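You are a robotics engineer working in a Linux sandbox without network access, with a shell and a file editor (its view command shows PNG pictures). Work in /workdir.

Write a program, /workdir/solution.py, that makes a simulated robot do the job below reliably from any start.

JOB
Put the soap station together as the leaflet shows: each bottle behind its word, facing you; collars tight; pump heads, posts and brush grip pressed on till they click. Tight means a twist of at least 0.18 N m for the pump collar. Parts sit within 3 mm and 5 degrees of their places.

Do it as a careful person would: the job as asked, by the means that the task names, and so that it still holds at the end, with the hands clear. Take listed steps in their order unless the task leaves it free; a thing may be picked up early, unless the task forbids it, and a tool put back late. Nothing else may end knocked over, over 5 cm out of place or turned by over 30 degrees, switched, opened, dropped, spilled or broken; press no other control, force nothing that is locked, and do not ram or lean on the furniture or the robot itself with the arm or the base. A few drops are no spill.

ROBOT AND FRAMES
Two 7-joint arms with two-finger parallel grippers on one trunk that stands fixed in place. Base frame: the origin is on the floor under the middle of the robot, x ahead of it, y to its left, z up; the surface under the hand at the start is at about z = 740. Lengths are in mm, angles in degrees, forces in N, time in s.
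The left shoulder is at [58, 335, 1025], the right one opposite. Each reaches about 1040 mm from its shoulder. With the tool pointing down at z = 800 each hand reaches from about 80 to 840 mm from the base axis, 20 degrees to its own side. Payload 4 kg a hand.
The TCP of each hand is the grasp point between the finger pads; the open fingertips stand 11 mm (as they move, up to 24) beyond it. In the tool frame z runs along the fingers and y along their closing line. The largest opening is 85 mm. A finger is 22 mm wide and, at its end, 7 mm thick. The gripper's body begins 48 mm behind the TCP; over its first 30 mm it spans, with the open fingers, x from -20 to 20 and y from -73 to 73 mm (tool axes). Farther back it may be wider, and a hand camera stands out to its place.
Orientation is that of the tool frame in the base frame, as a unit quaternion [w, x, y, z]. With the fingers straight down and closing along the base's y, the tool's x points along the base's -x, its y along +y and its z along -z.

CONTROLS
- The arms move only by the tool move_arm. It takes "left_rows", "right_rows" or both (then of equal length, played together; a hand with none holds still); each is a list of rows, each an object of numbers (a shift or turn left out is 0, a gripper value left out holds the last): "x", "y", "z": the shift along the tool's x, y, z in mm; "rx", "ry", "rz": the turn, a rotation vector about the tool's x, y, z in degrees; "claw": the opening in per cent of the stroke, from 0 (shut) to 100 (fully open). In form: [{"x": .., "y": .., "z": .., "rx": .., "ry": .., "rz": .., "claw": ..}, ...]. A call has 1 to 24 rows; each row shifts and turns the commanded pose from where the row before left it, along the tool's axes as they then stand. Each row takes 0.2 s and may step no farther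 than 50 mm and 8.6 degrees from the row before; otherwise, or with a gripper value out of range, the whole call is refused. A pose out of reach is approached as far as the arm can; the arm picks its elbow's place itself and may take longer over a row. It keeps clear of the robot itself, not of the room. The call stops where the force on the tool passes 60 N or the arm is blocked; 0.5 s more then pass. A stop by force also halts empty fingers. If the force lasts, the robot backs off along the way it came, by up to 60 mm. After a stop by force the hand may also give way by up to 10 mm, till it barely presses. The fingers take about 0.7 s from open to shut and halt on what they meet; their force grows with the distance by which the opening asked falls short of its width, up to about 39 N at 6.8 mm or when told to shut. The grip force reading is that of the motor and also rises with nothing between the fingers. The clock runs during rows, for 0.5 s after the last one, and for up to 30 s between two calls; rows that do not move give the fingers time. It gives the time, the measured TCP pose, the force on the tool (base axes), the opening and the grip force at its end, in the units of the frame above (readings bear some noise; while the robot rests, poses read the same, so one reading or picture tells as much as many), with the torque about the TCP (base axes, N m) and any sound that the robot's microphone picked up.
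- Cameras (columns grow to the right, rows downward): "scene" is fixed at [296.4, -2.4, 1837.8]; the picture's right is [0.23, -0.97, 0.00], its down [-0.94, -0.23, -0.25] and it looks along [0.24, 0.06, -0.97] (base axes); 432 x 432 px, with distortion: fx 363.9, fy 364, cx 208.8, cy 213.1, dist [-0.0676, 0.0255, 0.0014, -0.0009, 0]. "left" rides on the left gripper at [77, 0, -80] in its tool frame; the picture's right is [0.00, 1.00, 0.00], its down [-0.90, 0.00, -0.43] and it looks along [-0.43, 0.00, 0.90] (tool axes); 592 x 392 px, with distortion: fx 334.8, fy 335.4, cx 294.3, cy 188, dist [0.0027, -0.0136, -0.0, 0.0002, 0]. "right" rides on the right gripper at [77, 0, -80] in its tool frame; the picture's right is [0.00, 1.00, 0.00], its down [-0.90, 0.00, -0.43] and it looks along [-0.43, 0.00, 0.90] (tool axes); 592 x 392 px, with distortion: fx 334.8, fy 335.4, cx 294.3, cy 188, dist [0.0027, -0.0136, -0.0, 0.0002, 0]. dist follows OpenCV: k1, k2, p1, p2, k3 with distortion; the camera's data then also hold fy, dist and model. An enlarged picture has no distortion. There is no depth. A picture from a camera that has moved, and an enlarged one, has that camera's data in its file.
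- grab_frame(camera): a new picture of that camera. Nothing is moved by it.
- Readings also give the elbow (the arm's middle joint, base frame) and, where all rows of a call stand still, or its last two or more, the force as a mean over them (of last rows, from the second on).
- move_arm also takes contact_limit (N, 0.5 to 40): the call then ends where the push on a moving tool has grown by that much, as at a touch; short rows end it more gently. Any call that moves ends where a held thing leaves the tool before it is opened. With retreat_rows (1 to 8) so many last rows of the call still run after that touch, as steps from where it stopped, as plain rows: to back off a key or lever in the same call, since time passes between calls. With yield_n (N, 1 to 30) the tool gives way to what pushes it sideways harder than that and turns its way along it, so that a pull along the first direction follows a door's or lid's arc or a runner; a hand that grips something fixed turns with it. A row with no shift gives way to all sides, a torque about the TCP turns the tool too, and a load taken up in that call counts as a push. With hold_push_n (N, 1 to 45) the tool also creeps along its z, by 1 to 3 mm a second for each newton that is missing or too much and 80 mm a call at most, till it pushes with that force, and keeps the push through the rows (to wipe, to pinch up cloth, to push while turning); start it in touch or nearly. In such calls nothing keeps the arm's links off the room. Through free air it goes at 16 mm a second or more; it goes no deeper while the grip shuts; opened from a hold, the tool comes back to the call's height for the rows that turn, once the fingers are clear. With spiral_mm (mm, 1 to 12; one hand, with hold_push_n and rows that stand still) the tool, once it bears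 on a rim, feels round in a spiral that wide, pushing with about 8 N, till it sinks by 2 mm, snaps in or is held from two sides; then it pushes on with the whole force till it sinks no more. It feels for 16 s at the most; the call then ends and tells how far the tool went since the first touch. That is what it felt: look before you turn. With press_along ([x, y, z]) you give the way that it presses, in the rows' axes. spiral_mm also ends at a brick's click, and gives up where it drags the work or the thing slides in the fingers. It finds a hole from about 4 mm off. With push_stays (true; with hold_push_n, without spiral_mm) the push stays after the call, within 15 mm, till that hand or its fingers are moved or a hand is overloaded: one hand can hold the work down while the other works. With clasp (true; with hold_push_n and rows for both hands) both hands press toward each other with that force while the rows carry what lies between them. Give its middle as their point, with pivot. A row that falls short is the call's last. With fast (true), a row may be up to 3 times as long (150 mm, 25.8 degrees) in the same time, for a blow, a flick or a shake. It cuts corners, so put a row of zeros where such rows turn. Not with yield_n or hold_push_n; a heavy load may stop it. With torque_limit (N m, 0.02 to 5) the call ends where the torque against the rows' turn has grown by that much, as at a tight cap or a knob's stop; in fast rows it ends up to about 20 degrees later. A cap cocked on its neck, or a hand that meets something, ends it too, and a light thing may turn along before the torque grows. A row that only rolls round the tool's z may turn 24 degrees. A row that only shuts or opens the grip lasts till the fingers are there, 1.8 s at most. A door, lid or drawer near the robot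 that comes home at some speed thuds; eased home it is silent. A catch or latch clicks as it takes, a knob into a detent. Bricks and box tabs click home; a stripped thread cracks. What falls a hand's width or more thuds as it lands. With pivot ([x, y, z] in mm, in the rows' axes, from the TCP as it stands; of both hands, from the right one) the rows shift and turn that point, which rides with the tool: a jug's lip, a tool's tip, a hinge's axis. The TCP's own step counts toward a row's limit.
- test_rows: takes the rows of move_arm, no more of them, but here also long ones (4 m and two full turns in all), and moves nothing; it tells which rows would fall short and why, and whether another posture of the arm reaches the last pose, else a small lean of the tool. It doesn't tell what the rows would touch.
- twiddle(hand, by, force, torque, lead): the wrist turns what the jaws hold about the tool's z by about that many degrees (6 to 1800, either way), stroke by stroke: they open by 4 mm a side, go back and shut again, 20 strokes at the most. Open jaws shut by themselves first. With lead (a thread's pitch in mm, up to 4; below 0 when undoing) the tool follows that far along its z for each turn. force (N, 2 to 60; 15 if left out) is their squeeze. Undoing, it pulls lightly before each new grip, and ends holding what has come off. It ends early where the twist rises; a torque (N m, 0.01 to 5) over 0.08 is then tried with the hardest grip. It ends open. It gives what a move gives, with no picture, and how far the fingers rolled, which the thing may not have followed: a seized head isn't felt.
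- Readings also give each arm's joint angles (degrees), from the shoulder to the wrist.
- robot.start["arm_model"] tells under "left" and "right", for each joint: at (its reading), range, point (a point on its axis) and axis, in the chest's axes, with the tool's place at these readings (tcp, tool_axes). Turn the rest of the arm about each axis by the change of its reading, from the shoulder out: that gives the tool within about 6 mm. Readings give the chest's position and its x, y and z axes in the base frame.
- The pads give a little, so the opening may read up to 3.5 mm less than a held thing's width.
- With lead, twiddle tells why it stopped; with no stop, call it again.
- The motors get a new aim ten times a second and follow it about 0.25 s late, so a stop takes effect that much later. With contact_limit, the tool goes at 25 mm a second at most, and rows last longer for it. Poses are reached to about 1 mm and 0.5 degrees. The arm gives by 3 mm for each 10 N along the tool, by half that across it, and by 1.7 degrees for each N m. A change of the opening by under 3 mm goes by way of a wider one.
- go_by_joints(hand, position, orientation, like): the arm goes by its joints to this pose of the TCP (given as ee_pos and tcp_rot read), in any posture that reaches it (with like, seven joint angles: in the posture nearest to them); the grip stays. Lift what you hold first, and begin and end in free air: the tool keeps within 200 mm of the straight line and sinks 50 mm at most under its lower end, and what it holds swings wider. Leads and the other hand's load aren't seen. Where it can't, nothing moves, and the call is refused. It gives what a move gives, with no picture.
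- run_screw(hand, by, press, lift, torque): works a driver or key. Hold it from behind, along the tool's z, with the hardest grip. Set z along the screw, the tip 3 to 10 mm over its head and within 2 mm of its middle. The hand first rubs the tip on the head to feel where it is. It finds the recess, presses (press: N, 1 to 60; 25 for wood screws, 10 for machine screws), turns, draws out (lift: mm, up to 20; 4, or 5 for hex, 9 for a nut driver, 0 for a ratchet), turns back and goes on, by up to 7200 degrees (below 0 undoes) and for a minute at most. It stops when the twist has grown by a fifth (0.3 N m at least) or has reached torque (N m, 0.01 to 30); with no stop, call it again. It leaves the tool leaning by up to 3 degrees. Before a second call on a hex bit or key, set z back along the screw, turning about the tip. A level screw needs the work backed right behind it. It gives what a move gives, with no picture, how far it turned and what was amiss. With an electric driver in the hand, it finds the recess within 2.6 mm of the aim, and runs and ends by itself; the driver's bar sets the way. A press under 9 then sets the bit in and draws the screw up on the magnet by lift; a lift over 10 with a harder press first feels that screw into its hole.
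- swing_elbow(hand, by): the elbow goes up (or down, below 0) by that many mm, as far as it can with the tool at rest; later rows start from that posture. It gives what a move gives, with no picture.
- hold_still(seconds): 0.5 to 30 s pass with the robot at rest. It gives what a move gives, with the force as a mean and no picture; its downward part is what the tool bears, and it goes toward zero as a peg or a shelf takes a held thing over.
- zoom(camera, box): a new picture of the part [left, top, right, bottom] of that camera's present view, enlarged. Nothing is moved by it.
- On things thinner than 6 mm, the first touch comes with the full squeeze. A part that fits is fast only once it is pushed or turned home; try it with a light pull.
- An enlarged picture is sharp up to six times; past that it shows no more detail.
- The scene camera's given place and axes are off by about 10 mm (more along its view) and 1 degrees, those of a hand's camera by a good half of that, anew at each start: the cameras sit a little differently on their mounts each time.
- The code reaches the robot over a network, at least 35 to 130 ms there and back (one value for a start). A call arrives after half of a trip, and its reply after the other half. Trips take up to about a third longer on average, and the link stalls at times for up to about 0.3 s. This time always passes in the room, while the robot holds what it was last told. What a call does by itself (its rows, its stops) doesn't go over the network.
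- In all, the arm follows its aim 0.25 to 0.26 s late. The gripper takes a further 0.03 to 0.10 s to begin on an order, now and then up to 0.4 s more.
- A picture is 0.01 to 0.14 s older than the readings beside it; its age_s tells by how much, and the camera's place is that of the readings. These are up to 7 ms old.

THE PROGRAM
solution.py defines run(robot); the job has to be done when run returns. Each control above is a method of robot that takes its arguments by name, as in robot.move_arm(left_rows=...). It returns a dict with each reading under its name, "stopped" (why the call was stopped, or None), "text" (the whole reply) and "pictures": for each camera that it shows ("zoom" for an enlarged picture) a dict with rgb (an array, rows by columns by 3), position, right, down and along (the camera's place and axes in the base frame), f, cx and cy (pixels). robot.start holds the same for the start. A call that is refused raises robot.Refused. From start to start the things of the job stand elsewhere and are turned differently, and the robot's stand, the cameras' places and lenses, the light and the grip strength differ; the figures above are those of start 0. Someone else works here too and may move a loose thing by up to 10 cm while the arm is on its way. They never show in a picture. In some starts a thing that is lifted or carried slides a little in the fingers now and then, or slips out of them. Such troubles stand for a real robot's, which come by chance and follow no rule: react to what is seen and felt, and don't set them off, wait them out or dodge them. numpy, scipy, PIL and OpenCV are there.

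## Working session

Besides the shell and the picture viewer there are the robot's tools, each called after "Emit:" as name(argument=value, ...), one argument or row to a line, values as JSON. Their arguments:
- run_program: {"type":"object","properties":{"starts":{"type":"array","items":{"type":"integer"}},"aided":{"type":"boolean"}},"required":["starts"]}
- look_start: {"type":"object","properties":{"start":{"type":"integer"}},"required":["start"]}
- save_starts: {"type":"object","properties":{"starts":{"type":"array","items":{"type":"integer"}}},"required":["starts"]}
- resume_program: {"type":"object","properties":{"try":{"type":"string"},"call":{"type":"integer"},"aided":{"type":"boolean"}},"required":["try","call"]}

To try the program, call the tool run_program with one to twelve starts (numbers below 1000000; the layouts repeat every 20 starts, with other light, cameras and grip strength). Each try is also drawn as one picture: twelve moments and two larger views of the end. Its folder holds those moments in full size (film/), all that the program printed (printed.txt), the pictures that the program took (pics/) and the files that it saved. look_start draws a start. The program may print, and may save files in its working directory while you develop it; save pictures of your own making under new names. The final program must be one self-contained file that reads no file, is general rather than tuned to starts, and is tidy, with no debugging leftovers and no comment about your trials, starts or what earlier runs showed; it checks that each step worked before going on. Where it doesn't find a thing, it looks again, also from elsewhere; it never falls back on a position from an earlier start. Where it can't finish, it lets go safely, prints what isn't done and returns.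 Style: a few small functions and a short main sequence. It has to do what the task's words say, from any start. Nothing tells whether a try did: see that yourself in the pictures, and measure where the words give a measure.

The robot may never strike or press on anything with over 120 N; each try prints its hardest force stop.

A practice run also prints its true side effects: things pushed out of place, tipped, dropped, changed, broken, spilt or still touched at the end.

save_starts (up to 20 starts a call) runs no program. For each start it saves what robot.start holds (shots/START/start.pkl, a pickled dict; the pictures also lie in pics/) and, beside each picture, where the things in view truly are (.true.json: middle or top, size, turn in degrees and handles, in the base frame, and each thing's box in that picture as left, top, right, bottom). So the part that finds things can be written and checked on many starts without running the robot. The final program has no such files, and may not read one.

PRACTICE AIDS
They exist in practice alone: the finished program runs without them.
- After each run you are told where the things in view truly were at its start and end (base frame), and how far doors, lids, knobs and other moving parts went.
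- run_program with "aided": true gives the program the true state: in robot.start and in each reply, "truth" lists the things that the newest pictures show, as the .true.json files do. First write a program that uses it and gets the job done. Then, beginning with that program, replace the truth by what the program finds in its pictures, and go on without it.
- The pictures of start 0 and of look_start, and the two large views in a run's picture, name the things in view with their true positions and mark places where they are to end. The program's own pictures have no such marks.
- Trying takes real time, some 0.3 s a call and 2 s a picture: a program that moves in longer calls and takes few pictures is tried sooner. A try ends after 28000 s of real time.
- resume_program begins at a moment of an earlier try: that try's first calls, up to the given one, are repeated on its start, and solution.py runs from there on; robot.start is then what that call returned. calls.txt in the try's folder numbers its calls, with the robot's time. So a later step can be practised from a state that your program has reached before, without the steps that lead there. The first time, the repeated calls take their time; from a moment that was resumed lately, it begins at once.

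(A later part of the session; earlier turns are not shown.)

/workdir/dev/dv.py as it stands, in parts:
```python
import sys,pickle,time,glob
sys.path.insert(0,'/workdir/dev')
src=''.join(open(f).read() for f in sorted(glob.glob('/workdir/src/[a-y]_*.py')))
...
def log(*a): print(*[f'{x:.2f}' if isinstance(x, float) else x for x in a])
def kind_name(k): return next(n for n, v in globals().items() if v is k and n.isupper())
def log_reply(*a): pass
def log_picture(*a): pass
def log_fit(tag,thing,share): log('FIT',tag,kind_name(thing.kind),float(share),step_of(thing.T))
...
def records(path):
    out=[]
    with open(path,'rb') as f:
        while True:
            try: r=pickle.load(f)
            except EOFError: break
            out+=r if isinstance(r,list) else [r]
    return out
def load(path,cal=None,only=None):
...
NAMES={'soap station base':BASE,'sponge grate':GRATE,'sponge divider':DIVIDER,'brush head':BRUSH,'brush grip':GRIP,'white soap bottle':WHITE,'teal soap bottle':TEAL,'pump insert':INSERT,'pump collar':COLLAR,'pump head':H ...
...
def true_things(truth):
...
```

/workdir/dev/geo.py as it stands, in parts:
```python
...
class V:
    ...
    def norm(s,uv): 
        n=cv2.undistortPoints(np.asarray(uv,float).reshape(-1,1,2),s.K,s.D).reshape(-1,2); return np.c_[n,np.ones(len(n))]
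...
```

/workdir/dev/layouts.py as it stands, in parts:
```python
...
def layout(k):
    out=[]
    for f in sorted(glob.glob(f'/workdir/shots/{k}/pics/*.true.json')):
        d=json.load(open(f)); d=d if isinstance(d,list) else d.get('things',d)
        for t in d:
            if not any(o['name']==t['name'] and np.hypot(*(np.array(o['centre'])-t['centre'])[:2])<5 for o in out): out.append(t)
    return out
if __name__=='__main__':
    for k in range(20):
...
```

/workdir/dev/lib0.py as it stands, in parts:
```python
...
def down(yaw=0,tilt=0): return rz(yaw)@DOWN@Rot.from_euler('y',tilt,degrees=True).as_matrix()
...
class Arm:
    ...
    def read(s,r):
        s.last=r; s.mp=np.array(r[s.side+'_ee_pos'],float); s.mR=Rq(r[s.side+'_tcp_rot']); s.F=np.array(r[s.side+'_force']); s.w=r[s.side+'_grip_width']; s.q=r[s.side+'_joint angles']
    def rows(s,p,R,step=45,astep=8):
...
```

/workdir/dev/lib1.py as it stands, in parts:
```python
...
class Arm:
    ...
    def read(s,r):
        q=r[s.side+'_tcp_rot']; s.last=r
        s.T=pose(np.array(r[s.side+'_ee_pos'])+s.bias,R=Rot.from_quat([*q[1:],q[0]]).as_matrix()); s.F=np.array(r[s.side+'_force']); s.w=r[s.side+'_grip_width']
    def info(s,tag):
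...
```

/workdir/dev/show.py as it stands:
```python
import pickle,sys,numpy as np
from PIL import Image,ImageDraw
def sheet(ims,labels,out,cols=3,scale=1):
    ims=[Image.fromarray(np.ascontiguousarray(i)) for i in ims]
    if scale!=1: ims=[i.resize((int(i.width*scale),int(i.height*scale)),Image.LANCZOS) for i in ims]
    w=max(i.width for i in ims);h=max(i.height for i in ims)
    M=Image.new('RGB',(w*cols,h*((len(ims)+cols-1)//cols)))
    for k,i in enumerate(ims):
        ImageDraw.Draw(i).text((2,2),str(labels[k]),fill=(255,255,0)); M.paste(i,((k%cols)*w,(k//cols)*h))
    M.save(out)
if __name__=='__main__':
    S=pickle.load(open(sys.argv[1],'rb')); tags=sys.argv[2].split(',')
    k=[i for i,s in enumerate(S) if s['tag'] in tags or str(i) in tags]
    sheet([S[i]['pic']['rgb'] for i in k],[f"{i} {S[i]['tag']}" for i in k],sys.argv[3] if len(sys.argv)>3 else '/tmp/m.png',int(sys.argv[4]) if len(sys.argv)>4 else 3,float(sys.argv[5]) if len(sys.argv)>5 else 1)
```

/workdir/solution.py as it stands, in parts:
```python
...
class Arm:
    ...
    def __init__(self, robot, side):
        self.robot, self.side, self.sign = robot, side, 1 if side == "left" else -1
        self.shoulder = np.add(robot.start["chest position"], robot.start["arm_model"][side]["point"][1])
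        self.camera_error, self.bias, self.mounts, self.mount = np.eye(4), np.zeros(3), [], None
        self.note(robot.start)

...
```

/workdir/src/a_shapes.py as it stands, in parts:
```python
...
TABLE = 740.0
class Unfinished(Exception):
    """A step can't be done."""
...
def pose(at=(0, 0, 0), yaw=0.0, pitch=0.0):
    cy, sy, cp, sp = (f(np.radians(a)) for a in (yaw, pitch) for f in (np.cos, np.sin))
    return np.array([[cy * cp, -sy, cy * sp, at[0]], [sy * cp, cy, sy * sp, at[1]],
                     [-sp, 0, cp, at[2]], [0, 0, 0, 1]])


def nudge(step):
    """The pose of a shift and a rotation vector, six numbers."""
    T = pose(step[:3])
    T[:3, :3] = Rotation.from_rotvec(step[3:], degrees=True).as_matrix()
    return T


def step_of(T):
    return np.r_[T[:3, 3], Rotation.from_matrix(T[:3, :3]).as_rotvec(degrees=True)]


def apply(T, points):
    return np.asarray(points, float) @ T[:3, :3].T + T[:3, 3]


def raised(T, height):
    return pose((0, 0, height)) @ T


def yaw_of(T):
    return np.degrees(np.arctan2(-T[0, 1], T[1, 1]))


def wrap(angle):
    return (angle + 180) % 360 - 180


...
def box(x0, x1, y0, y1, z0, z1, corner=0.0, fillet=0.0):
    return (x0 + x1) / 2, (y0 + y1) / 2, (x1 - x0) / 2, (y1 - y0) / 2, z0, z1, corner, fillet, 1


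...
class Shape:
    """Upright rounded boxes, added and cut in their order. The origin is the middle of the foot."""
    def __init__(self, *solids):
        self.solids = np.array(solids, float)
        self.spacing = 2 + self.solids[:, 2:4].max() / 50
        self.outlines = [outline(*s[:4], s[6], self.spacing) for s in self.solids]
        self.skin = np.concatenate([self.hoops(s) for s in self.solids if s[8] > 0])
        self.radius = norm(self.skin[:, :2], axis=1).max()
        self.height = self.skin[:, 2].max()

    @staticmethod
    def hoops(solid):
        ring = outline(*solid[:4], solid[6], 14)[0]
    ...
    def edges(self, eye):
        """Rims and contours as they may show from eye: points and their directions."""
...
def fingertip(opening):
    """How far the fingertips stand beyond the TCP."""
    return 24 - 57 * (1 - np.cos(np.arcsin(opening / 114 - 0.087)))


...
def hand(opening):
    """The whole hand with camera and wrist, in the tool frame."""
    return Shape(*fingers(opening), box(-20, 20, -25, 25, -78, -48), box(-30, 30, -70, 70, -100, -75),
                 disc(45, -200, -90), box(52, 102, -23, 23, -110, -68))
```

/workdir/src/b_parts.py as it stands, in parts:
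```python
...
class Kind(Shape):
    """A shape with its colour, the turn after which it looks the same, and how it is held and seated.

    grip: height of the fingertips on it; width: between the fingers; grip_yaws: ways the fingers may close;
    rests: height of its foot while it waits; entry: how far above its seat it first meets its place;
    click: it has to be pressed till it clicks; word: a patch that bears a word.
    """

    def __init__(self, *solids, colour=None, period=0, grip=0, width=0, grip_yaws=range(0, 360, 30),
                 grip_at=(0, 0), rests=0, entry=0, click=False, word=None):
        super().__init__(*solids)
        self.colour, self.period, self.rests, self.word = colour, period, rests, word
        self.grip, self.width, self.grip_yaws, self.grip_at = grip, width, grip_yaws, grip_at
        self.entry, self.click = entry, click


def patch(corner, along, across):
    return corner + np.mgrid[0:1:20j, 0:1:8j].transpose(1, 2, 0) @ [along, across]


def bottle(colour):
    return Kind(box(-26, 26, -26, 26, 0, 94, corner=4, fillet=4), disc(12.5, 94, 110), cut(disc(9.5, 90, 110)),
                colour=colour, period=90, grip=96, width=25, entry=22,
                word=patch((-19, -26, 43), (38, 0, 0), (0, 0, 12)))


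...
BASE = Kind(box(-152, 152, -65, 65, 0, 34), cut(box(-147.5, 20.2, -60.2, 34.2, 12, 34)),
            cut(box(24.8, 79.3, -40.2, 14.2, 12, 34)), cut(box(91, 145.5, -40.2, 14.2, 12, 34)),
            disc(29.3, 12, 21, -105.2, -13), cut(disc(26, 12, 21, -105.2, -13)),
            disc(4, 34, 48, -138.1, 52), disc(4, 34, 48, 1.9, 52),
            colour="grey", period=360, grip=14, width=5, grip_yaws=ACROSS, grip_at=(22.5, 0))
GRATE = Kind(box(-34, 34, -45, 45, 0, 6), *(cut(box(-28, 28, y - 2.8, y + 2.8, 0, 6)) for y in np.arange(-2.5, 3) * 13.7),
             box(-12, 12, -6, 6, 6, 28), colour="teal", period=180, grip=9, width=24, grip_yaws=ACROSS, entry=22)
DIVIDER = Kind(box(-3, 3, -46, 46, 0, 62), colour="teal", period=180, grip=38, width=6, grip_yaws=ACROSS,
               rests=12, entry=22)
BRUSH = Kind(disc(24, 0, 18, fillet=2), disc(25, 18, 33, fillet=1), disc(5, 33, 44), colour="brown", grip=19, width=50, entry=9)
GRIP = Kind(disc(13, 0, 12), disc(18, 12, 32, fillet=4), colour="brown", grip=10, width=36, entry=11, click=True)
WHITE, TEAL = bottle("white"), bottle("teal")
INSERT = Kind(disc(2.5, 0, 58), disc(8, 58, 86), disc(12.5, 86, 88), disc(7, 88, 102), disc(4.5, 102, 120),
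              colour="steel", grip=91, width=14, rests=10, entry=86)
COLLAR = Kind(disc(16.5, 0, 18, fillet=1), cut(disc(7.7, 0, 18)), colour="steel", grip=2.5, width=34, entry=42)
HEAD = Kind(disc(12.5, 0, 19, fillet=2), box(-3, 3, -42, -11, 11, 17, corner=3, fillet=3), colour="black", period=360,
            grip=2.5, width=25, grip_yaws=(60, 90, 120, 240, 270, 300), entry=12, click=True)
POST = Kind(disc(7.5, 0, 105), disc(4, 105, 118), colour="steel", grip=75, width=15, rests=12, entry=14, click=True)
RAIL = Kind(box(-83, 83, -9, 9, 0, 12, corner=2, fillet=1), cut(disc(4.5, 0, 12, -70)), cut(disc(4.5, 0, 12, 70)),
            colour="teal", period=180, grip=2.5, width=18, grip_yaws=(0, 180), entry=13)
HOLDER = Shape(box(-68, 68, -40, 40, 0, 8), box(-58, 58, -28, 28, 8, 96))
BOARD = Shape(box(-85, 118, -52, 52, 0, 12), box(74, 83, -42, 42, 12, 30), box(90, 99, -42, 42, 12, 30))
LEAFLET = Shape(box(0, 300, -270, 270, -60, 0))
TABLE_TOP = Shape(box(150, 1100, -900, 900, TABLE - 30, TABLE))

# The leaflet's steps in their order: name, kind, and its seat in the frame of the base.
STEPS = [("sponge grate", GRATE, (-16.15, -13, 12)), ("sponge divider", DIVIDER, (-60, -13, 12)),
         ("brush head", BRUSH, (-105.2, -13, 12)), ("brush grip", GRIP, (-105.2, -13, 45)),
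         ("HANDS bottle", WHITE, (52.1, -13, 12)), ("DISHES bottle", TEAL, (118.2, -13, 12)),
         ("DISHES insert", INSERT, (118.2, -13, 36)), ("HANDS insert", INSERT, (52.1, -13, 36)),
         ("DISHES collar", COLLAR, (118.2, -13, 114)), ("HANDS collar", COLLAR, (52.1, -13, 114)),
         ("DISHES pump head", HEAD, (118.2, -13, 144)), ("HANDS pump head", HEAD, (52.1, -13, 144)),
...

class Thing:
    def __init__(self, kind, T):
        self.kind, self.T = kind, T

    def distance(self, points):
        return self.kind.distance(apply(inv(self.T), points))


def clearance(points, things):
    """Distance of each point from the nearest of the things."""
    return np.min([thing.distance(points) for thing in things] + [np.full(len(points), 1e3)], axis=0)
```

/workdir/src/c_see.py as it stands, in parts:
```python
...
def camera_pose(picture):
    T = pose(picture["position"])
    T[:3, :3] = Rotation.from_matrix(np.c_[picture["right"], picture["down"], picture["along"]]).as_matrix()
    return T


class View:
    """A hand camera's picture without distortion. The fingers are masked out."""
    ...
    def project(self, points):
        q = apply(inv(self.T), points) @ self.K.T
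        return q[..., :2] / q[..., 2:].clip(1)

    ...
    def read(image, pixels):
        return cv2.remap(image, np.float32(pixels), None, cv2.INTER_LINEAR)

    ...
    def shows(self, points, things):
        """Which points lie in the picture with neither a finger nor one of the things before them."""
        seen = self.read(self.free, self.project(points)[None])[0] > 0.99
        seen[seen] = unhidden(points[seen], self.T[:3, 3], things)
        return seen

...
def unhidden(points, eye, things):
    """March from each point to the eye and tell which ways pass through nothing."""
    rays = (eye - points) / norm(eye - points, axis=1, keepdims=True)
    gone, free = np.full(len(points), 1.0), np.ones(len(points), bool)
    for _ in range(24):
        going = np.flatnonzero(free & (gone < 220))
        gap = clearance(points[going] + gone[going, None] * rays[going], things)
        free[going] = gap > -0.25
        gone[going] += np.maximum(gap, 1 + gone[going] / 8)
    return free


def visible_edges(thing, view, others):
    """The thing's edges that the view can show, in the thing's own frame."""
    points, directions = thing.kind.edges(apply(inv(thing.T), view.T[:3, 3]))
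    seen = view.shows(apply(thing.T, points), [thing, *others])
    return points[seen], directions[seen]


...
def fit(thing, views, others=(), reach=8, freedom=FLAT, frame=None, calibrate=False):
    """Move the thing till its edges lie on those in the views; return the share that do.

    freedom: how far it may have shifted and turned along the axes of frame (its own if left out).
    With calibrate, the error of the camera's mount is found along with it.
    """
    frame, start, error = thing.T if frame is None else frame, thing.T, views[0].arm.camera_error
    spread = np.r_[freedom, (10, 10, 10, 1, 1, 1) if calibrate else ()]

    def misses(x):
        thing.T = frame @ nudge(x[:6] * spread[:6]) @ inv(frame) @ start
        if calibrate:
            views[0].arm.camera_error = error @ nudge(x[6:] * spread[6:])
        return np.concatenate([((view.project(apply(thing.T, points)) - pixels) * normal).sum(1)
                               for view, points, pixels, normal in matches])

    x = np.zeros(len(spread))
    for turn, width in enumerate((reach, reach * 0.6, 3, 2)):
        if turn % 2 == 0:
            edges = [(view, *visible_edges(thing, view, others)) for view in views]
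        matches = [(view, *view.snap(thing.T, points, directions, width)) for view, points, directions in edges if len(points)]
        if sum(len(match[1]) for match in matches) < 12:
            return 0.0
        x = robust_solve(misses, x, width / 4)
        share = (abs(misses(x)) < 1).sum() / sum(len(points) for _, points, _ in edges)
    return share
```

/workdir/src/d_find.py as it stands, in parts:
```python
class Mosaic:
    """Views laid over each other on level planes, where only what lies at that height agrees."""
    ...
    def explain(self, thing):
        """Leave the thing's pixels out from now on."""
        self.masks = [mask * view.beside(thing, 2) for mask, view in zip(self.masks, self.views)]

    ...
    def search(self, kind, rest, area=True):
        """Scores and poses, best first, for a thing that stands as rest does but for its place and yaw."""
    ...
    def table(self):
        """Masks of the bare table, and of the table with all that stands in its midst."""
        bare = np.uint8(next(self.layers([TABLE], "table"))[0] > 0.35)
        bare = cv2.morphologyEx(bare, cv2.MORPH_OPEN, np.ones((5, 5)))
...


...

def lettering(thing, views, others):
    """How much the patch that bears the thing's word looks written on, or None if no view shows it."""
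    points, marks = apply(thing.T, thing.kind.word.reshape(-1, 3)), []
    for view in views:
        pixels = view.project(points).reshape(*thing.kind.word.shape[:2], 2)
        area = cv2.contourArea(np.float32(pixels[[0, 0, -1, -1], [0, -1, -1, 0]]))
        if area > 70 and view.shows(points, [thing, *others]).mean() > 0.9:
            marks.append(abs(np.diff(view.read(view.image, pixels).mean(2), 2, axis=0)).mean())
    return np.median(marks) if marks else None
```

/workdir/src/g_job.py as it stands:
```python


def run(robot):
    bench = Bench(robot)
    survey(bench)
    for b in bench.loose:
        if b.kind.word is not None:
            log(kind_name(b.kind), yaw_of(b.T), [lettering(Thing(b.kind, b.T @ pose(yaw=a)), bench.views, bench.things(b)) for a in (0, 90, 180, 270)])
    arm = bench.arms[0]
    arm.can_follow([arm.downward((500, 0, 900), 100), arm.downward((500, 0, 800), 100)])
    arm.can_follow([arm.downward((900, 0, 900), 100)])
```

```bash
cd /workdir && python - <<'EOF'
import re
def sub(f,a,b):
    s=open(f).read(); assert s.count(a)==1,(f,a,s.count(a)); open(f,'w').write(s.replace(a,b))
f='src/b_parts.py'
sub(f,'''def patch(corner, along, across):
    return corner + np.mgrid[0:1:20j, 0:1:8j].transpose(1, 2, 0) @ [along, across]


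''','')
sub(f,'''width=25, entry=22,
                word=patch((-19, -26, 43), (38, 0, 0), (0, 0, 12)))''','''width=25, entry=22, worded=True)''')
sub(f,"word: a patch that bears a word.","worded: one face bears a word.")
sub(f,"click=False, word=None)","click=False, worded=False)")
sub(f,"self.rests, self.word = colour, period, rests, word","self.rests, self.worded = colour, period, rests, worded")
sub(f,"grip_at=(22.5, 0))","grip_at=(22.5, -4))")
sub(f,"TABLE_TOP = Shape(box(150, 1100, -900, 900, TABLE - 30, TABLE))\n","")
s=open(f).read(); i=s.index('class Thing:')
open(f,'w').write(s[:i]+'''class Thing:
    def __init__(self, kind, T):
        self.kind, self.T = kind, T

    @property
    def skin(self):
        return apply(self.T, self.kind.skin)

    def distance(self, points):
        return self.kind.distance(apply(inv(self.T), points))

    def gap(self, others, most=30.0):
        """The room between this thing and the nearest of the others."""
        skin = self.skin
        for other in nearby(skin, others, most):
            most = min(most, other.distance(skin).min(), self.distance(other.skin).min())
        return most


def nearby(points, things, within):
    low, high = points.min(0, initial=1e4), points.max(0, initial=-1e4)
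    for thing in things:
        middle = apply(thing.T, thing.kind.middle)
        if norm(middle - middle.clip(low, high)) < thing.kind.span + within:
            yield thing


def clearance(points, things, most=30.0):
    """Distance of each point from the nearest of the things."""
    return np.min([np.full(len(points), most), *(thing.distance(points) for thing in nearby(points, things, most))], axis=0)
''')
f='src/a_shapes.py'
sub(f,'''        self.height = self.skin[:, 2].max()
''','''        self.height = self.skin[:, 2].max()
        self.middle = (self.skin.min(0) + self.skin.max(0)) / 2
        self.span = norm(self.skin - self.middle, axis=1).max()
''')
f='src/c_see.py'
sub(f,'''        gap = clearance(points[going] + gone[going, None] * rays[going], things)
''','''        if not len(going):
            break
        gap = clearance(points[going] + gone[going, None] * rays[going], things)
''')
sub(f,'''    return points[seen], directions[seen]
''','''    seen &= apply(thing.T, points)[:, 2] > TABLE - 3
    return points[seen], directions[seen]
''')
sub(f,'''return the share that do.
''','''return the share that do, or nan if it is hidden.
''')
sub(f,'''        matches = [(view''','''            if sum(len(points) for _, points, _ in edges) < 20:
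                return np.nan
        matches = [(view''')
f='src/d_find.py'
s=open(f).read(); i=s.index('def lettering')
open(f,'w').write(s[:i]+'''def lettering(bottle, views, others):
    """How the band with the word stands out on the bottle's front, in the best view of it; nan if none shows it."""
    strips = [[(x, -26, z) for x in range(-19, 20, 2)] for z in (46, 48, 50, 58, 60, 62, 70, 72, 74)]
    points, best, mark = apply(bottle.T, strips), 250, np.nan
    for view in views:
        pixels = view.project(points)
        area = cv2.contourArea(np.float32(pixels[[0, 0, -1, -1], [0, -1, -1, 0]]))
        if area > best and view.shows(points.reshape(-1, 3), [bottle, *others]).all():
            below, band, above = view.read(view.image, pixels)[..., 0].reshape(3, 3, -1).mean(1)
            best, mark = area, abs(np.median(band - (below + above) / 2))
    return mark
''')
EOF
cat > src/e_arm.py <<'EOF'


# ---------------------------------------------------------------- moving

def poses_between(start, goal, turn, pace, swing):
    """Poses from start to goal, turning by turn about the vertical and easing in and out."""
    shift = goal[:3, 3] - start[:3, 3]
    lean = step_of(inv(start) @ pose(yaw=-turn) @ goal)[3:]
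    count = int(max(norm(shift) / pace, (abs(turn) + norm(lean)) / swing) + 2)
    speed = np.minimum(np.minimum(np.arange(count) + 1, count - np.arange(count)), 2)
    poses = []
    for share in np.cumsum(speed) / speed.sum():
        poses.append(pose(yaw=share * turn) @ start @ nudge(np.r_[0, 0, 0, share * lean]))
        poses[-1][:3, 3] = start[:3, 3] + share * shift
    return poses


def rows_through(poses):
    return [dict(zip(("x", "y", "z", "rx", "ry", "rz"), step_of(inv(a) @ b).tolist())) for a, b in zip(poses, poses[1:])]


class Arm:
    """One arm with its hand and camera.

    T is the measured pose of the TCP and aim the commanded one; load is the thing held, at held in the tool frame.
    """

    def __init__(self, robot, side):
        self.robot, self.side, self.sign = robot, side, 1 if side == "left" else -1
        self.shoulder = np.add(robot.start["chest position"], robot.start["arm_model"][side]["point"][1])
        self.camera_error, self.bias, self.mounts, self.mount = np.eye(4), np.zeros(3), [], None
        self.load, self.held = None, np.eye(4)
        self.note(robot.start)

    def note(self, reply):
        w, x, y, z = reply[self.side + "_tcp_rot"]
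        self.T = self.aim = pose(reply[self.side + "_ee_pos"] + self.bias)
        self.T[:3, :3] = Rotation.from_quat([x, y, z, w]).as_matrix()
        self.opening, self.joints = reply[self.side + "_grip_width"], reply[self.side + "_joint angles"]
        if self.load:
            self.load.T = self.T @ self.held
        log_reply(self, reply)
        return reply

    def bearing(self, at):
        return np.degrees(np.arctan2(at[1] - self.shoulder[1], at[0] - self.shoulder[0]))

    def wind(self, T):
        """The tool's yaw counted from the way the arm points; the last joint stands at about 160 less this."""
        return (self.sign * (yaw_of(T) - self.bearing(T[:3, 3])) + 20) % 360 - 20

    def downward(self, at, wind):
        return pose(at, self.bearing(at) + self.sign * wind, 180)

    def strain(self, T):
        """How near the pose is to the ends of the arm's reach and of its last joint."""
        reach, wind = norm(apply(T, (0, 0, -310)) - self.shoulder), self.wind(T)
        if not (280 < reach < 725 and 10 <= wind <= 300):
            return np.inf
        return ((reach - 500) / 225) ** 6 + ((wind - 155) / 145) ** 6

    def vantage(self, target, wind, distance):
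        """A pose from which the camera shows the target, leaning no more than the arm's reach asks for."""
        upright = self.downward(target, wind) @ pose((0.34 * distance - 77, 0, 80 - 0.94 * distance))
        hub = pose(target, self.bearing(target))
        poses = {lean: hub @ pose(pitch=lean) @ inv(hub) @ upright for lean in range(-40, 21, 4)}
        return poses[min(poses, key=lambda lean: min(self.strain(poses[lean]), 9) + (lean / 30) ** 2)]

    def path(self, start, goal, pace=45, swing=8.0):
        """Poses from start to goal on which the load goes straight, turning the way that the last joint allows."""
        wind = self.wind(start)
        if start is self.aim:
            wind += 360 * round((160 - self.joints[6] - wind) / 360)
        turn = self.sign * (self.wind(goal) - wind) + self.bearing(goal[:3, 3]) - self.bearing(start[:3, 3])
        if abs(wrap(turn)) < 10 and norm(goal[:2, 3] - start[:2, 3]) < 30:
            turn = wrap(turn)
        hub = pose(self.held[:3, 3] * (self.load is not None and self.load.kind is BASE))
        return [T @ inv(hub) for T in poses_between(start @ hub, goal @ hub, turn, pace, swing)]

    def can_follow(self, waypoints):
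        poses = [self.aim]
        for start, goal in zip([self.aim, *waypoints], waypoints):
            poses += self.path(start, goal, 1e4, 100)[:-1] * int(norm(goal[:2, 3] - start[:2, 3]) > 1) + [goal]
        reply = self.robot.test_rows(**{self.side + "_rows": rows_through(poses)[:24]})
        log("test", self.side, len(poses), reply["text"][:300])
        return self.side + " hand would fall short" not in reply["text"]

    def play(self, rows, **options):
        for first in range(0, len(rows), 24):
            reply = self.note(self.robot.move_arm(**{self.side + "_rows": rows[first:first + 24]}, **options))
            if reply["stopped"] or "out of reach" in reply["text"]:
                return reply, False
        return reply, True

    def move(self, goal, pace=45, opening=None, **options):
        """Go straight to the goal. The reply tells if something stopped the hand."""
        rows = rows_through([self.aim, *self.path(self.aim, goal, pace, min(8, pace / 4))])
        if opening is not None:
            rows[0]["claw"] = min(100.0, opening / 0.85)
        reply, arrived = self.play(rows, **options)
        log("   move", goal[:3, 3], "err", step_of(inv(goal) @ self.T))
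        if arrived and norm(self.T[:3, 3] - goal[:3, 3]) < 10:
            self.aim = goal @ nudge(step_of(inv(goal) @ self.T) * (0.5 if pace <= 15 else 0))
        return reply

    def grip(self, opening):
        aim = self.aim
        self.play([{"claw": min(100.0, opening / 0.85)}])
        self.aim = aim

    def press(self, force, **options):
        """Push straight down."""
        return self.play([{}] * 4, hold_push_n=force, press_along=(-self.T[2, :3]).tolist(), **options)[0]

    def unwind(self, goal):
        """Go to the goal by the joints, into the posture with the elbow up and out."""
        like = [-self.sign * self.bearing(goal[:3, 3]) - 30, 25, -45, 90, 20, 75, 160 - self.wind(goal)]
        x, y, z, w = Rotation.from_matrix(goal[:3, :3]).as_quat().tolist()
        self.note(self.robot.go_by_joints(hand=self.side, position=goal[:3, 3].tolist(), orientation=[w, x, y, z],
                                          like=[float(angle) for angle in like]))

    def look(self):
        """A new view. The camera's place, which is told more exactly than the TCP's, corrects the latter."""
        picture = self.robot.grab_frame(camera=self.side)["pictures"][self.side]
        if self.mount is None:
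            self.mounts.append(inv(self.T) @ camera_pose(picture))
        else:
            shift = (camera_pose(picture) @ inv(self.mount))[:3, 3] - self.T[:3, 3]
            self.bias, self.T, self.aim = self.bias + shift, pose(shift) @ self.T, pose(shift) @ self.aim
            if self.load:
                self.load.T = self.T @ self.held
        log_picture(self, picture)
        return View(picture, self)
EOF
cat > src/f_bench.py <<'EOF'


# ---------------------------------------------------------------- what is where

BOUNDS = (160, -720), (940, 720)
LOOSE = [TEAL, WHITE, GRATE, RAIL, BRUSH, GRIP, COLLAR, COLLAR, HEAD, HEAD, DIVIDER, INSERT, INSERT, POST, POST]


class Bench:
    """The two arms and all that is known to stand on the table; spots are points well within its edges."""

    def __init__(self, robot):
        self.arms = [Arm(robot, "left"), Arm(robot, "right")]
        self.base, self.loose, self.mounted, self.fixed, self.spots = None, [], [], [], []
        self.active = None

    def things(self, *but):
        return [thing for thing in [self.base, *self.loose, *self.mounted, *self.fixed] if thing and thing not in but]

    def top(self, *but):
        """The height at which a hand or its load passes over all but the leaflet."""
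        return max([TABLE + 130] + [thing.skin[:, 2].max() for thing in self.things(*but) if thing.kind is not LEAFLET]) + 18

    def use(self, arm):
        """Make room for the arm by parking the other one."""
        if self.active not in (None, arm):
            self.park(self.active)
        self.active = arm

    def park(self, arm):
        self.travel(arm, arm.downward((330, arm.sign * 500, 1060), np.clip(arm.wind(arm.T), 60, 250)))

    def route(self, arm, start, goal, load=None, held=None):
        """Waypoints up, across and down, so that hand and load pass over the things and clear of the leaflet."""
        body = np.concatenate([hand(40).skin, *([apply(held, load.kind.skin)] if load else [])])
        hanging = max(T[2, 3] - apply(T, body)[:, 2].min() for T in (start, goal))
        leaflet = [thing for thing in self.fixed if thing.kind is LEAFLET]
        for height in self.top(load) + hanging + np.arange(0, 150, 25):
            up, over = (raised(T, max(0, height - T[2, 3])) for T in (start, goal))
            if all(clearance(apply(T, body), leaflet).min() > 10 for T in arm.path(up, over, 40, 15)):
                break
        return [up, over, goal]

    def travel(self, arm, goal, opening=None):
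        for waypoint in self.route(arm, arm.aim, goal, arm.load, arm.held):
            if abs(step_of(inv(arm.aim) @ waypoint)).max() > 1:
                reply = arm.move(waypoint, 30 if arm.load else 45, opening)
                check_hold(arm)
                if reply["stopped"]:
                    raise Unfinished("the arm was stopped on its way: " + reply["stopped"])

    def views_of(self, arm, target, winds, distance=430):
        self.use(arm)
        views = []
        for wind in winds:
            self.travel(arm, arm.vantage(target, wind, distance), opening=85)
            views.append(arm.look())
        return views


class Lost(Exception):
    """A thing is not where it was thought to be."""

    def __init__(self, thing):
        self.thing = thing


def check_hold(arm):
    if arm.load and arm.opening < arm.load.kind.width * 0.7 - 1:
        thing, arm.load = arm.load, None
        raise Lost(thing)


def find_base(views):
    found = Mosaic(views, *BOUNDS).search(BASE, pose((0, 0, TABLE)))
    log("base", [round(f[0], 2) for f in found[:3]])
    return Thing(BASE, found[0][1]) if found and found[0][0] > 0.12 else None


def calibrate(arm, views):
    """Find how the arm's camera sits on its mount, from the base as it shows from all sides."""
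    arm.mount = nudge(step_of(np.mean(arm.mounts, axis=0)))
    base = find_base(views)
    shares = [fit(base, views, reach=reach, calibrate=True) for reach in (24, 10, 4)] if base else [0]
    log("calibrate", arm.side, np.array(shares) * 100, step_of(arm.camera_error), step_of(base.T))
    if not shares[-1] > 0.6:
        raise Unfinished("I can't make out the base")


def take_stock(bench, views):
    """Find the base, the parts, their holders and the leaflet in the views; tell if all were found."""
    mosaic = Mosaic(views, *BOUNDS)
    bare, area = mosaic.table()
    things = []
    for kind in [BASE, *LOOSE]:
        found = mosaic.search(kind, pose((0, 0, TABLE + kind.rests)), area)
        log("found", kind_name(kind), [round(float(f[0]), 2) for f in found[:3]], step_of(found[0][1]) if found else None)
        if not found or found[0][0] < 0.15:
            return False
        things.append(Thing(kind, found[0][1]))
        mosaic.explain(things[-1])
    bench.base, *bench.loose = things
    bench.fixed = [holder(HOLDER, INSERT, things), holder(BOARD, POST, things), leaflet(bench.base, mosaic.spots(np.flatnonzero(~area)))]
    bench.spots = mosaic.spots(np.flatnonzero(cv2.erode(np.uint8(area), np.ones((25, 25)), borderValue=0)))
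    shares = [fit(thing, views, bench.things(thing), reach=5) for thing in things]
    for thing, share in zip(things, shares):
        log_fit("survey", thing, share)
    return min(shares) > 0.4


def holder(shape, kind, things):
    """The holder under the two things of a kind. Its x axis points toward the divider."""
    divider, *pair = (thing.T[:2, 3] @ (1, 1j) for thing in things if thing.kind in (DIVIDER, kind))
    near, far = sorted(pair, key=lambda at: abs(at - divider))
    return Thing(shape, pose(((near + far).real / 2, (near + far).imag / 2, TABLE), np.angle(near - far, deg=True)))


def leaflet(base, hidden):
    """The leaflet leans back from where the table is hidden behind the base."""
    x, y = base.T[:2, 3]
    edge = hidden[(hidden.real > x + 60) & (abs(hidden.imag - y) < 170)].real.min(initial=BOUNDS[1][0])
    log("leaflet", edge)
    return Thing(LEAFLET, pose((edge - 10, y, TABLE), pitch=-65))


def read_word(bench, bottle, views):
    """Turn the bottle's frame so that its front is the face with the word."""
    faces = [Thing(bottle.kind, bottle.T @ pose(yaw=yaw)) for yaw in (0, 90, 180, 270)]
    arm = min(bench.arms, key=lambda arm: norm(arm.shoulder - bottle.T[:3, 3]))
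    winds = [arm.wind(face.T @ pose(yaw=90)) for face in faces]
    for _ in range(5):
        marks = np.array([lettering(face, views, bench.things(bottle)) for face in faces])
        log("word", kind_name(bottle.kind), marks * 100)
        if (marks > 0.08).sum() == 1 or not winds:
            break
        wind = winds.pop(np.argmin(abs(np.array(winds) - arm.wind(arm.T))))
        views = views + bench.views_of(arm, apply(bottle.T, (0, 0, 60)), [np.clip(wind, 25, 285)], 260)
    bottle.T = faces[np.nan_to_num(marks, nan=0.05).argmax()].T


def survey(bench):
    """Look at the base and at each half of the table from all sides, and again if something is missing."""
    views = []
    for arm in bench.arms:
        arm.unwind(arm.vantage((560, arm.sign * 260, TABLE), 30, 430))
        views.append(arm.look())
    base = find_base(views)
    if not base:
        raise Unfinished("I don't see the base")
    bench.park(bench.arms[1])
    for arm in bench.arms:
        views += bench.views_of(arm, apply(pose(base.T[:3, 3]), (-50, arm.sign * 320, 0)), (30, 115, 200, 280))
        views += bench.views_of(arm, base.T[:3, 3], (280, 200, 115, 30), 350)
        calibrate(arm, [view for view in views if view.arm is arm])
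    for shift in ((-170, 170), (80, 250), (-100, 450), None):
        if take_stock(bench, views):
            break
        if not shift:
            raise Unfinished("I don't see all the parts")
        for arm in bench.arms:
            views += bench.views_of(arm, apply(pose(base.T[:3, 3]), (shift[0], arm.sign * shift[1], 0)), (70, 240), 380)
    for thing in bench.loose:
        if thing.kind.worded:
            read_word(bench, thing, views)


def find_again(bench, thing):
    """Look for a thing that was moved or dropped, round where it was last seen."""
    at = np.r_[thing.T[:2, 3], TABLE]
    arm = min(bench.arms, key=lambda arm: norm(arm.shoulder - at))
    views = []
    for winds, distance, within in (((90, 220), 330, 150), ((280, 155, 30), 450, 300)):
        views += bench.views_of(arm, at, winds, distance)
        mosaic = Mosaic(views, at[:2] - within, at[:2] + within)
        for other in bench.things(thing):
            if isinstance(other.kind, Kind) and fit(Thing(other.kind, other.T), views, bench.things(thing, other), 3, (1, 1, 0, 0, 0, 1)) > 0.35:
                mosaic.explain(other)
        for score, T in mosaic.search(thing.kind, pose((0, 0, TABLE + thing.kind.rests)))[:3]:
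            thing.T = T
            share = fit(thing, views, bench.things(thing), reach=5)
            log_fit(f"again {score:.2f}", thing, share)
            if score > 0.15 and share > 0.5:
                return read_word(bench, thing, views) if thing.kind.worded else None
    raise Unfinished("I lost sight of a part")
EOF
cat > src/g_plan.py <<'EOF'


# ---------------------------------------------------------------- choosing grasps

TILTS = (0, -15, 15, -30, 30, -45, 45)
SPARE = 16


class Carry:
    """A way to move a thing: the arm, the tool's pose in the thing's frame, and the pose in which the thing ends."""

    def __init__(self, arm, thing, hold, goal):
        self.arm, self.thing, self.hold, self.goal = arm, thing, hold, goal

    def hover(self):
        """The tool's pose with the fingertips just above the thing."""
        kind = self.thing.kind
        return raised(self.thing.T @ self.hold, kind.height - kind.grip + 12)


@functools.lru_cache(None)
def holds(kind, tilts):
    """Poses of the tool in the frame of a thing that it holds, each with its tilt."""
    found = []
    for yaw, tilt in itertools.product(kind.grip_yaws, tilts):
        lean = np.radians(abs(tilt))
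        pad = pose((*kind.grip_at, kind.grip + 6 * np.cos(lean) + 11 * np.sin(lean)), yaw, 180 + tilt)
        hold = pad @ pose((0, 0, 6 - fingertip(kind.width)))
        if Thing(hand(kind.width + SPARE), hold).gap([Thing(kind, np.eye(4))]) > 0.5:
            found.append((hold, tilt))
    return found


def alike(kind, goal):
    """All the poses in which the thing is as good as at the goal."""
    return [goal @ pose(yaw=yaw) for yaw in range(0, 360, 360 if kind.worded else kind.period or 30)]


def plan(bench, things, goals, tilts=TILTS, lifted=True):
    """The best way to take one of the things to one of the goals, or None if there is none."""
    ways, known = [], {}

    def cramp(T, thing):
        key = thing, tuple(T.round(2).flat)
        if key not in known:
            fingers_open = Thing(hand(thing.kind.width + SPARE), T)
            gap = fingers_open.gap(bench.things(thing)) if fingers_open.skin[:, 2].min() > TABLE + 1 else 0
            known[key] = (5 / gap) ** 2 if gap > 1.5 else np.inf
        return known[key]

    for arm, thing in itertools.product(bench.arms, things):
        top = bench.top(thing)
        for (hold, tilt), goal in itertools.product(holds(thing.kind, tilts), goals):
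            ends = [thing.T @ hold, goal @ hold]
            high = [raised(T, top + lifted * hold[2, 3] + 24 * (not lifted) - T[2, 3]) for T in ends]
            cost = sum(arm.strain(T) for T in ends + high) / 2
            if cost < np.inf:
                cost += (tilt / 40) ** 2 + abs(arm.wind(ends[0]) - arm.wind(ends[1])) / 600 + 0.1 * (arm is not bench.active)
                ways.append((cost + sum(cramp(T, thing) for T in ends), Carry(arm, thing, hold, goal), high))
    for cost, carry, high in sorted(ways, key=lambda way: way[0])[:12]:
        arm, start, end = carry.arm, carry.thing.T @ carry.hold, carry.goal @ carry.hold
        onward = [*high, end] if lifted else [end, high[1]]
        if cost < np.inf and arm.can_follow(bench.route(arm, arm.aim, start) + onward):
            log("PLAN", kind_name(carry.thing.kind), arm.side, cost, "tilt", np.degrees(np.arcsin(start[2, 0])), "winds", arm.wind(start), arm.wind(end),
                "cramp", cramp(start, carry.thing), cramp(end, carry.thing))
            return carry
    return None


def plan_aside(bench, thing, near, yaw, keep_off=()):
    """A way to put the thing down on a free spot of the table, as near to the given one as may be."""
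    others = [*bench.things(thing), *keep_off]
    spots = bench.spots[(bench.spots.real % 10 == 0) & (bench.spots.imag % 10 == 0)]
    room = clearance(np.c_[spots.real, spots.imag, np.full(len(spots), TABLE + 4)], others, 200)
    spots = spots[room > thing.kind.radius + 25]
    for _ in range(6):
        if not len(spots):
            break
        spot = spots[abs(spots - complex(*near)).argmin()]
        goal = pose((spot.real, spot.imag, TABLE), yaw)
        carry = plan(bench, [thing], [goal]) or plan(bench, [thing], [goal @ pose(yaw=turn) for turn in range(30, 360, 30)])
        if carry:
            return carry
        spots = spots[abs(spots - spot) > 60]
    raise Unfinished("I find no free place to put a part down")
EOF
cat > src/h_job.py <<'EOF'


# ---------------------------------------------------------------- handling

def refit(bench, thing, view, reach=10):
    """Correct a standing thing's place from a close view; what is mounted on the base goes with it."""
    before = thing.T
    share = fit(thing, [view], bench.things(thing), reach, (4, 4, 0, 0, 0, 3))
    log_fit("refit", thing, share)
    if not share > 0.4:
        thing.T = before
    if share < 0.4:
        raise Lost(thing)
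    for part in bench.mounted * (thing is bench.base):
        part.T = thing.T @ inv(before) @ part.T


def seen_in_hand(bench, arm, view, guess, reach):
    """The pose in the tool frame at which the view shows the load, or None."""
    seen = Thing(arm.load.kind, arm.T @ guess)
    share = fit(seen, [view], bench.things(arm.load), reach, (4, 0.5, 4, 0.5, 4, 2), frame=arm.T)
    log_fit("hand", seen, share)
    log("   in hand against the model", step_of(inv(arm.T) @ seen.T @ inv(arm.held)))
    return inv(arm.T) @ seen.T if share > 0.35 else None


def take(bench, carry):
    """Look at the thing from close by, and shut the fingers on it."""
    arm, thing = carry.arm, carry.thing
    bench.use(arm)
    bench.travel(arm, carry.hover(), opening=thing.kind.width + SPARE)
    before = thing.T
    refit(bench, thing, arm.look())
    if not thing.kind.period:
        thing.T = pose(thing.T[:3, 3], yaw_of(before))
    arm.move(raised(carry.hover(), -6), 15)
    if arm.move(thing.T @ carry.hold, 8, contact_limit=6)["stopped"]:
        arm.move(carry.hover(), 15)
        raise Lost(thing)
    arm.grip(0)
    if abs(arm.opening - thing.kind.width) > 3.5:
        release(bench, carry)
        raise Lost(thing)
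    miss = step_of(inv(arm.T) @ thing.T @ carry.hold)[:3] * (1, 0, 1)
    arm.load, arm.held = thing, pose(miss) @ inv(carry.hold)
    thing.T = arm.T @ arm.held


def release(bench, carry):
    carry.arm.load = None
    carry.arm.grip(carry.thing.kind.width + SPARE - 4)
    carry.arm.move(carry.hover(), 20)


def bring(bench, carry, above):
    """Take the thing to so far above its goal, and see how it sits in the fingers by then."""
    arm = carry.arm
    take(bench, carry)
    first = seen_in_hand(bench, arm, arm.look(), arm.held, 6)
    bench.travel(arm, raised(carry.goal, above) @ inv(arm.held))
    view = arm.look()
    now = None if first is None else seen_in_hand(bench, arm, view, first, 10)
    if now is not None:
        slide = step_of(now @ inv(first))
        log("   slide", slide)
        if abs(slide).max() > 1.5:
            arm.held = now @ inv(first) @ arm.held
    return view


def lower(arm, goal, above):
    """Let the load down from so far above the goal till it touches; return how much it is still too high."""
    arm.move(raised(goal, above) @ inv(arm.held), 15)
    arm.move(raised(goal, -3) @ inv(arm.held), 8, contact_limit=4)
    check_hold(arm)
    return arm.load.T[2, 3] - goal[2, 3]


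def put_aside(bench, carry):
    bring(bench, carry, 20)
    lower(carry.arm, carry.goal, 10)
    carry.thing.T = carry.goal
    release(bench, carry)
    refit(bench, carry.thing, carry.arm.look())


def seat_pose(bench, seat):
    """The pose of a seat, and the thing that bears it: the base, or the part at the foot of the same stack."""
    goal = bench.base.T @ pose(seat)
    for part in bench.mounted:
        if norm(part.T[:2, 3] - goal[:2, 3]) < 8:
            goal[:2, 3] = part.T[:2, 3]
            return goal, part
    return goal, bench.base


def put_on(bench, carry, seat):
    """Bring the part to its seat, press it home and see that it stays there."""
    arm, thing, kind = carry.arm, carry.thing, carry.thing.kind
    goal, bearer = seat_pose(bench, seat)
    turn = inv(goal) @ carry.goal
    refit(bench, bearer, bring(bench, carry, kind.entry + 14))
    goal = seat_pose(bench, seat)[0] @ turn
    high = lower(arm, goal, kind.entry + 8)
    log("   touch", high)
    if high > 2:
        arm.press(25 if kind.click else 10, spiral_mm=4)
    elif kind.click:
        arm.press(25)
    log("   pressed", arm.load.T[:3, 3] - goal[:3, 3])
    release(bench, carry)
    thing.T = goal
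    share = fit(thing, [arm.look()], bench.things(thing), 8, (2, 2, 2, 2, 2, 3))
    log_fit("seated", thing, share)
    log("   off its seat", step_of(inv(goal) @ thing.T))
    thing.T = pose((*thing.T[:2, 3], goal[2, 3]), yaw_of(thing.T))


def tighten(bench, collar):
    """Screw the collar down with an upright hand till the twist is that of a tight collar."""
    carry = plan(bench, [collar], [collar.T], tilts=(0,), lifted=False)
    if not carry:
        raise Unfinished("I can't reach the collar to turn it")
    take(bench, carry)
    arm, top = carry.arm, collar.T[2, 3]
    arm.press(4)
    arm.load = None
    for _ in range(3):
        reply = arm.note(arm.robot.twiddle(hand=arm.side, by=1080, lead=3, torque=0.25))
        if "torque asked for" in reply["text"]:
            break
    collar.T = raised(collar.T, -5)
    release(bench, carry)


def mount(bench, kind, seat):
    """One step of the leaflet. A part that no hand can bring in one go is first put down nearer to its seat."""
    for _ in range(6):
        try:
            parts = [thing for thing in bench.loose if thing.kind is kind]
            goal = seat_pose(bench, seat)[0]
            carry = plan(bench, parts, alike(kind, goal))
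            if not carry:
                put_aside(bench, plan_aside(bench, parts[0], (430, goal[1, 3] / 2), yaw_of(goal)))
                continue
            put_on(bench, carry, seat)
            bench.loose.remove(carry.thing)
            bench.mounted.append(carry.thing)
            if kind is COLLAR:
                tighten(bench, carry.thing)
            return
        except Lost as lost:
            log("LOST", kind_name(lost.thing.kind))
            find_again(bench, lost.thing)
    raise Unfinished("it wouldn't go into its place")


def run(robot):
    bench = Bench(robot)
    survey(bench)
    for name, kind, seat in STEPS:
        log("STEP", name)
        mount(bench, kind, seat)
    bench.park(bench.active)
EOF
rm src/g_job.py
cat > dev/t5.py <<'EOF'
# offline planner test on the true layouts
import sys; sys.path.insert(0,'/workdir/dev')
from dv import *
from layouts import layout
class Rb:
    start={'chest position':[0,0,1025],'arm_model':{s:{'point':[0,[58,335*g,0]]} for s,g in(('left',1),('right',-1))},'t':0,
      **{s+k:v for s,g in(('left',1),('right',-1)) for k,v in(('_tcp_rot',[0,0,1,0]),('_ee_pos',[400,400*g,1050]),('_grip_width',85),('_joint angles',[0]*6+[100]))}}
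    def test_rows(s,**k): return {'text':'ok'}
def make(k):
    b=Bench(Rb()); L=layout(k); th=true_things(L)
    th=sorted(th,key=lambda t:([BASE]+LOOSE).index(t.kind))
    for t in th: t.T[2,3]=TABLE+t.kind.rests
    b.base,*b.loose=th
    lf=[t for t in L if 'leaflet' in t['name']][0]
    b.fixed=[holder(HOLDER,INSERT,th),holder(BOARD,POST,th),Thing(LEAFLET,pose((lf['centre'][0]-96-10,b.base.T[1,3],TABLE),pitch=-65))]
    X,Y=np.meshgrid(np.arange(-290,90,2)+10*round(b.base.T[0,3]/10),np.arange(-540,500,2)+10*round(b.base.T[1,3]/10)); b.spots=(X+1j*Y).ravel()
    return b
if __name__=='__main__':
  out=[]
  def lg(*a):
      if a[0]=='PLAN': out.append(f"{a[1][:4]}:{a[2][0]}{a[5]:.0f}/{a[3]:.1f}"+(f"!{a[-2]:.1f},{a[-1]:.1f}" if max(a[-2:])>1 else ''))
  sol_dev.log=lg
  for k in map(int,sys.argv[1:] or range(20)):
    b=make(k); t0=time.time(); out.clear()
    if abs(wrap(yaw_of(b.base.T)+90))>10: b.base.T=pose(b.base.T[:3,3]-(40,0,0),-90)
    for name,kind,seat in STEPS:
        goal=seat_pose(b,seat)[0]; c=plan(b,[t for t in b.loose if t.kind is kind],alike(kind,goal))
        if not c: out.append('NONE-'+name); t=next(t for t in b.loose if t.kind is kind); t.T=goal
        else: t=c.thing; t.T=c.goal; b.active=c.arm
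        b.loose.remove(t); b.mounted.append(t)
        if kind is COLLAR:
            if not plan(b,[t],[t.T],(0,),False): out.append('NOTWIDDLE')
            t.T=raised(t.T,-5)
    print(k,f'{time.time()-t0:.0f}s',' '.join(out),flush=True)
EOF
python -c "
import sys; sys.path.insert(0,'dev')
from layouts import layout
print([ (t['name'],t['centre'],t['size'],t['yaw']) for t in layout(0) if 'leaf' in t['name'] or 'holder' in t['name']])"
(python dev/t5.py 0 1 2 3 4 5 6 7 8 9 > /tmp/p1.txt 2>&1 & python dev/t5.py 10 11 12 13 14 15 16 17 18 19 > /tmp/p2.txt 2>&1; wait); cat /tmp/p1.txt /tmp/p2.txt
```

```text
[]
Traceback (most recent call last):
  File "/workdir/dev/t5.py", line 24, in <module>
    b=make(k); t0=time.time(); out.clear()
  File "/workdir/dev/t5.py", line 14, in make
    lf=[t for t in L if 'leaflet' in t['name']][0]
       ~~~~~~~~~~~~~~~~~~~~~~~~~~~~~~~~~~~~~~~~^^^
IndexError: list index out of range
Traceback (most recent call last):
  File "/workdir/dev/t5.py", line 24, in <module>
    b=make(k); t0=time.time(); out.clear()
  File "/workdir/dev/t5.py", line 14, in make
    lf=[t for t in L if 'leaflet' in t['name']][0]
       ~~~~~~~~~~~~~~~~~~~~~~~~~~~~~~~~~~~~~~~~^^^
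IndexError: list index out of range
```

```bash
cd /workdir && cat > /tmp/a.py <<'EOF'
import sys,glob; sys.path.insert(0,'/workdir/dev')
from dv import *
for f in sorted(glob.glob('runs/0*/snaps.pk*')):
    seen={}
    for r in records(f):
        for t in r.get('truth') or []:
            if t['name'] not in NAMES or 'base' in t['name']: seen.setdefault(t['name'],(t['centre'],t['size'],t['yaw']))
    print(f,seen)
EOF
python /tmp/a.py | cut -c1-400; grep -h leaflet runs/010*/log.txt
```

```text
runs/005_start0/snaps.pkl {}
runs/007_start4/snaps.pkl {}
runs/008_start0/snaps.pkl {'soap station base': ([623.0, 30.0, 764.0], [304.0, 130.0, 48.0], -90.0), 'post holder': ([597.0, -243.0, 753.0], [170.0, 100.0, 26.0], -94.0), 'pump holder': ([683.0, 295.0, 788.0], [136.0, 80.0, 96.0], -83.0), 'soap station leaflet': ([906.0, -7.0, 873.0], [420.0, 193.0, 265.0], -88.0)}
runs/009_start20/snaps.pkl {'soap station base': ([623.0, 30.0, 764.0], [304.0, 130.0, 48.0], -90.0), 'pump holder': ([683.0, 295.0, 788.0], [136.0, 80.0, 96.0], -83.0), 'soap station leaflet': ([906.0, -6.0, 873.0], [420.0, 193.0, 265.0], -88.0)}
runs/009_start22/snaps.pkl {'soap station base': ([523.0, -19.0, 764.0], [304.0, 130.0, 48.0], -90.0)}
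runs/009_start23/snaps.pkl {'soap station base': ([549.0, 114.0, 764.0], [304.0, 130.0, 48.0], 79.0)}
runs/009_start29/snaps.pkl {'soap station base': ([475.0, -22.0, 764.0], [304.0, 130.0, 48.0], 178.0)}
runs/009_start34/snaps.pkl {'soap station base': ([535.0, 113.0, 764.0], [304.0, 130.0, 48.0], -89.0), 'pump holder': ([505.0, 408.0, 788.0], [136.0, 80.0, 96.0], -64.0), 'soap station leaflet': ([751.0, 94.0, 873.0], [420.0, 193.0, 265.0], -95.0)}
runs/009_start39/snaps.pkl {'soap station base': ([723.0, 35.0, 764.0], [304.0, 130.0, 48.0], 90.0)}
runs/010_start19/snaps.pk {'soap station base': ([723.0, 35.0, 764.0], [304.0, 130.0, 48.0], 90.0), 'post holder': ([735.0, -244.0, 753.0], [170.0, 100.0, 26.0], -70.0)}
runs/010_start2/snaps.pk {'soap station base': ([523.0, -20.0, 764.0], [304.0, 130.0, 48.0], -90.0), 'post holder': ([487.0, -297.0, 753.0], [170.0, 100.0, 26.0], -106.0), 'pump holder': ([633.0, 284.0, 788.0], [136.0, 80.0, 96.0], -55.0), 'soap station leaflet': ([762.0, -61.0, 873.0], [420.0, 193.0, 265.0], -85.0)}
runs/010_start8/snaps.pk {'soap station base': ([555.0, 153.0, 764.0], [304.0, 130.0, 48.0], -92.0)}
runs/010_start9/snaps.pk {'soap station base': ([475.0, -22.0, 764.0], [304.0, 130.0, 48.0], 178.0)}
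  70 leaflet 664.00
  69 leaflet 662.00
  53 leaflet 696.00
```

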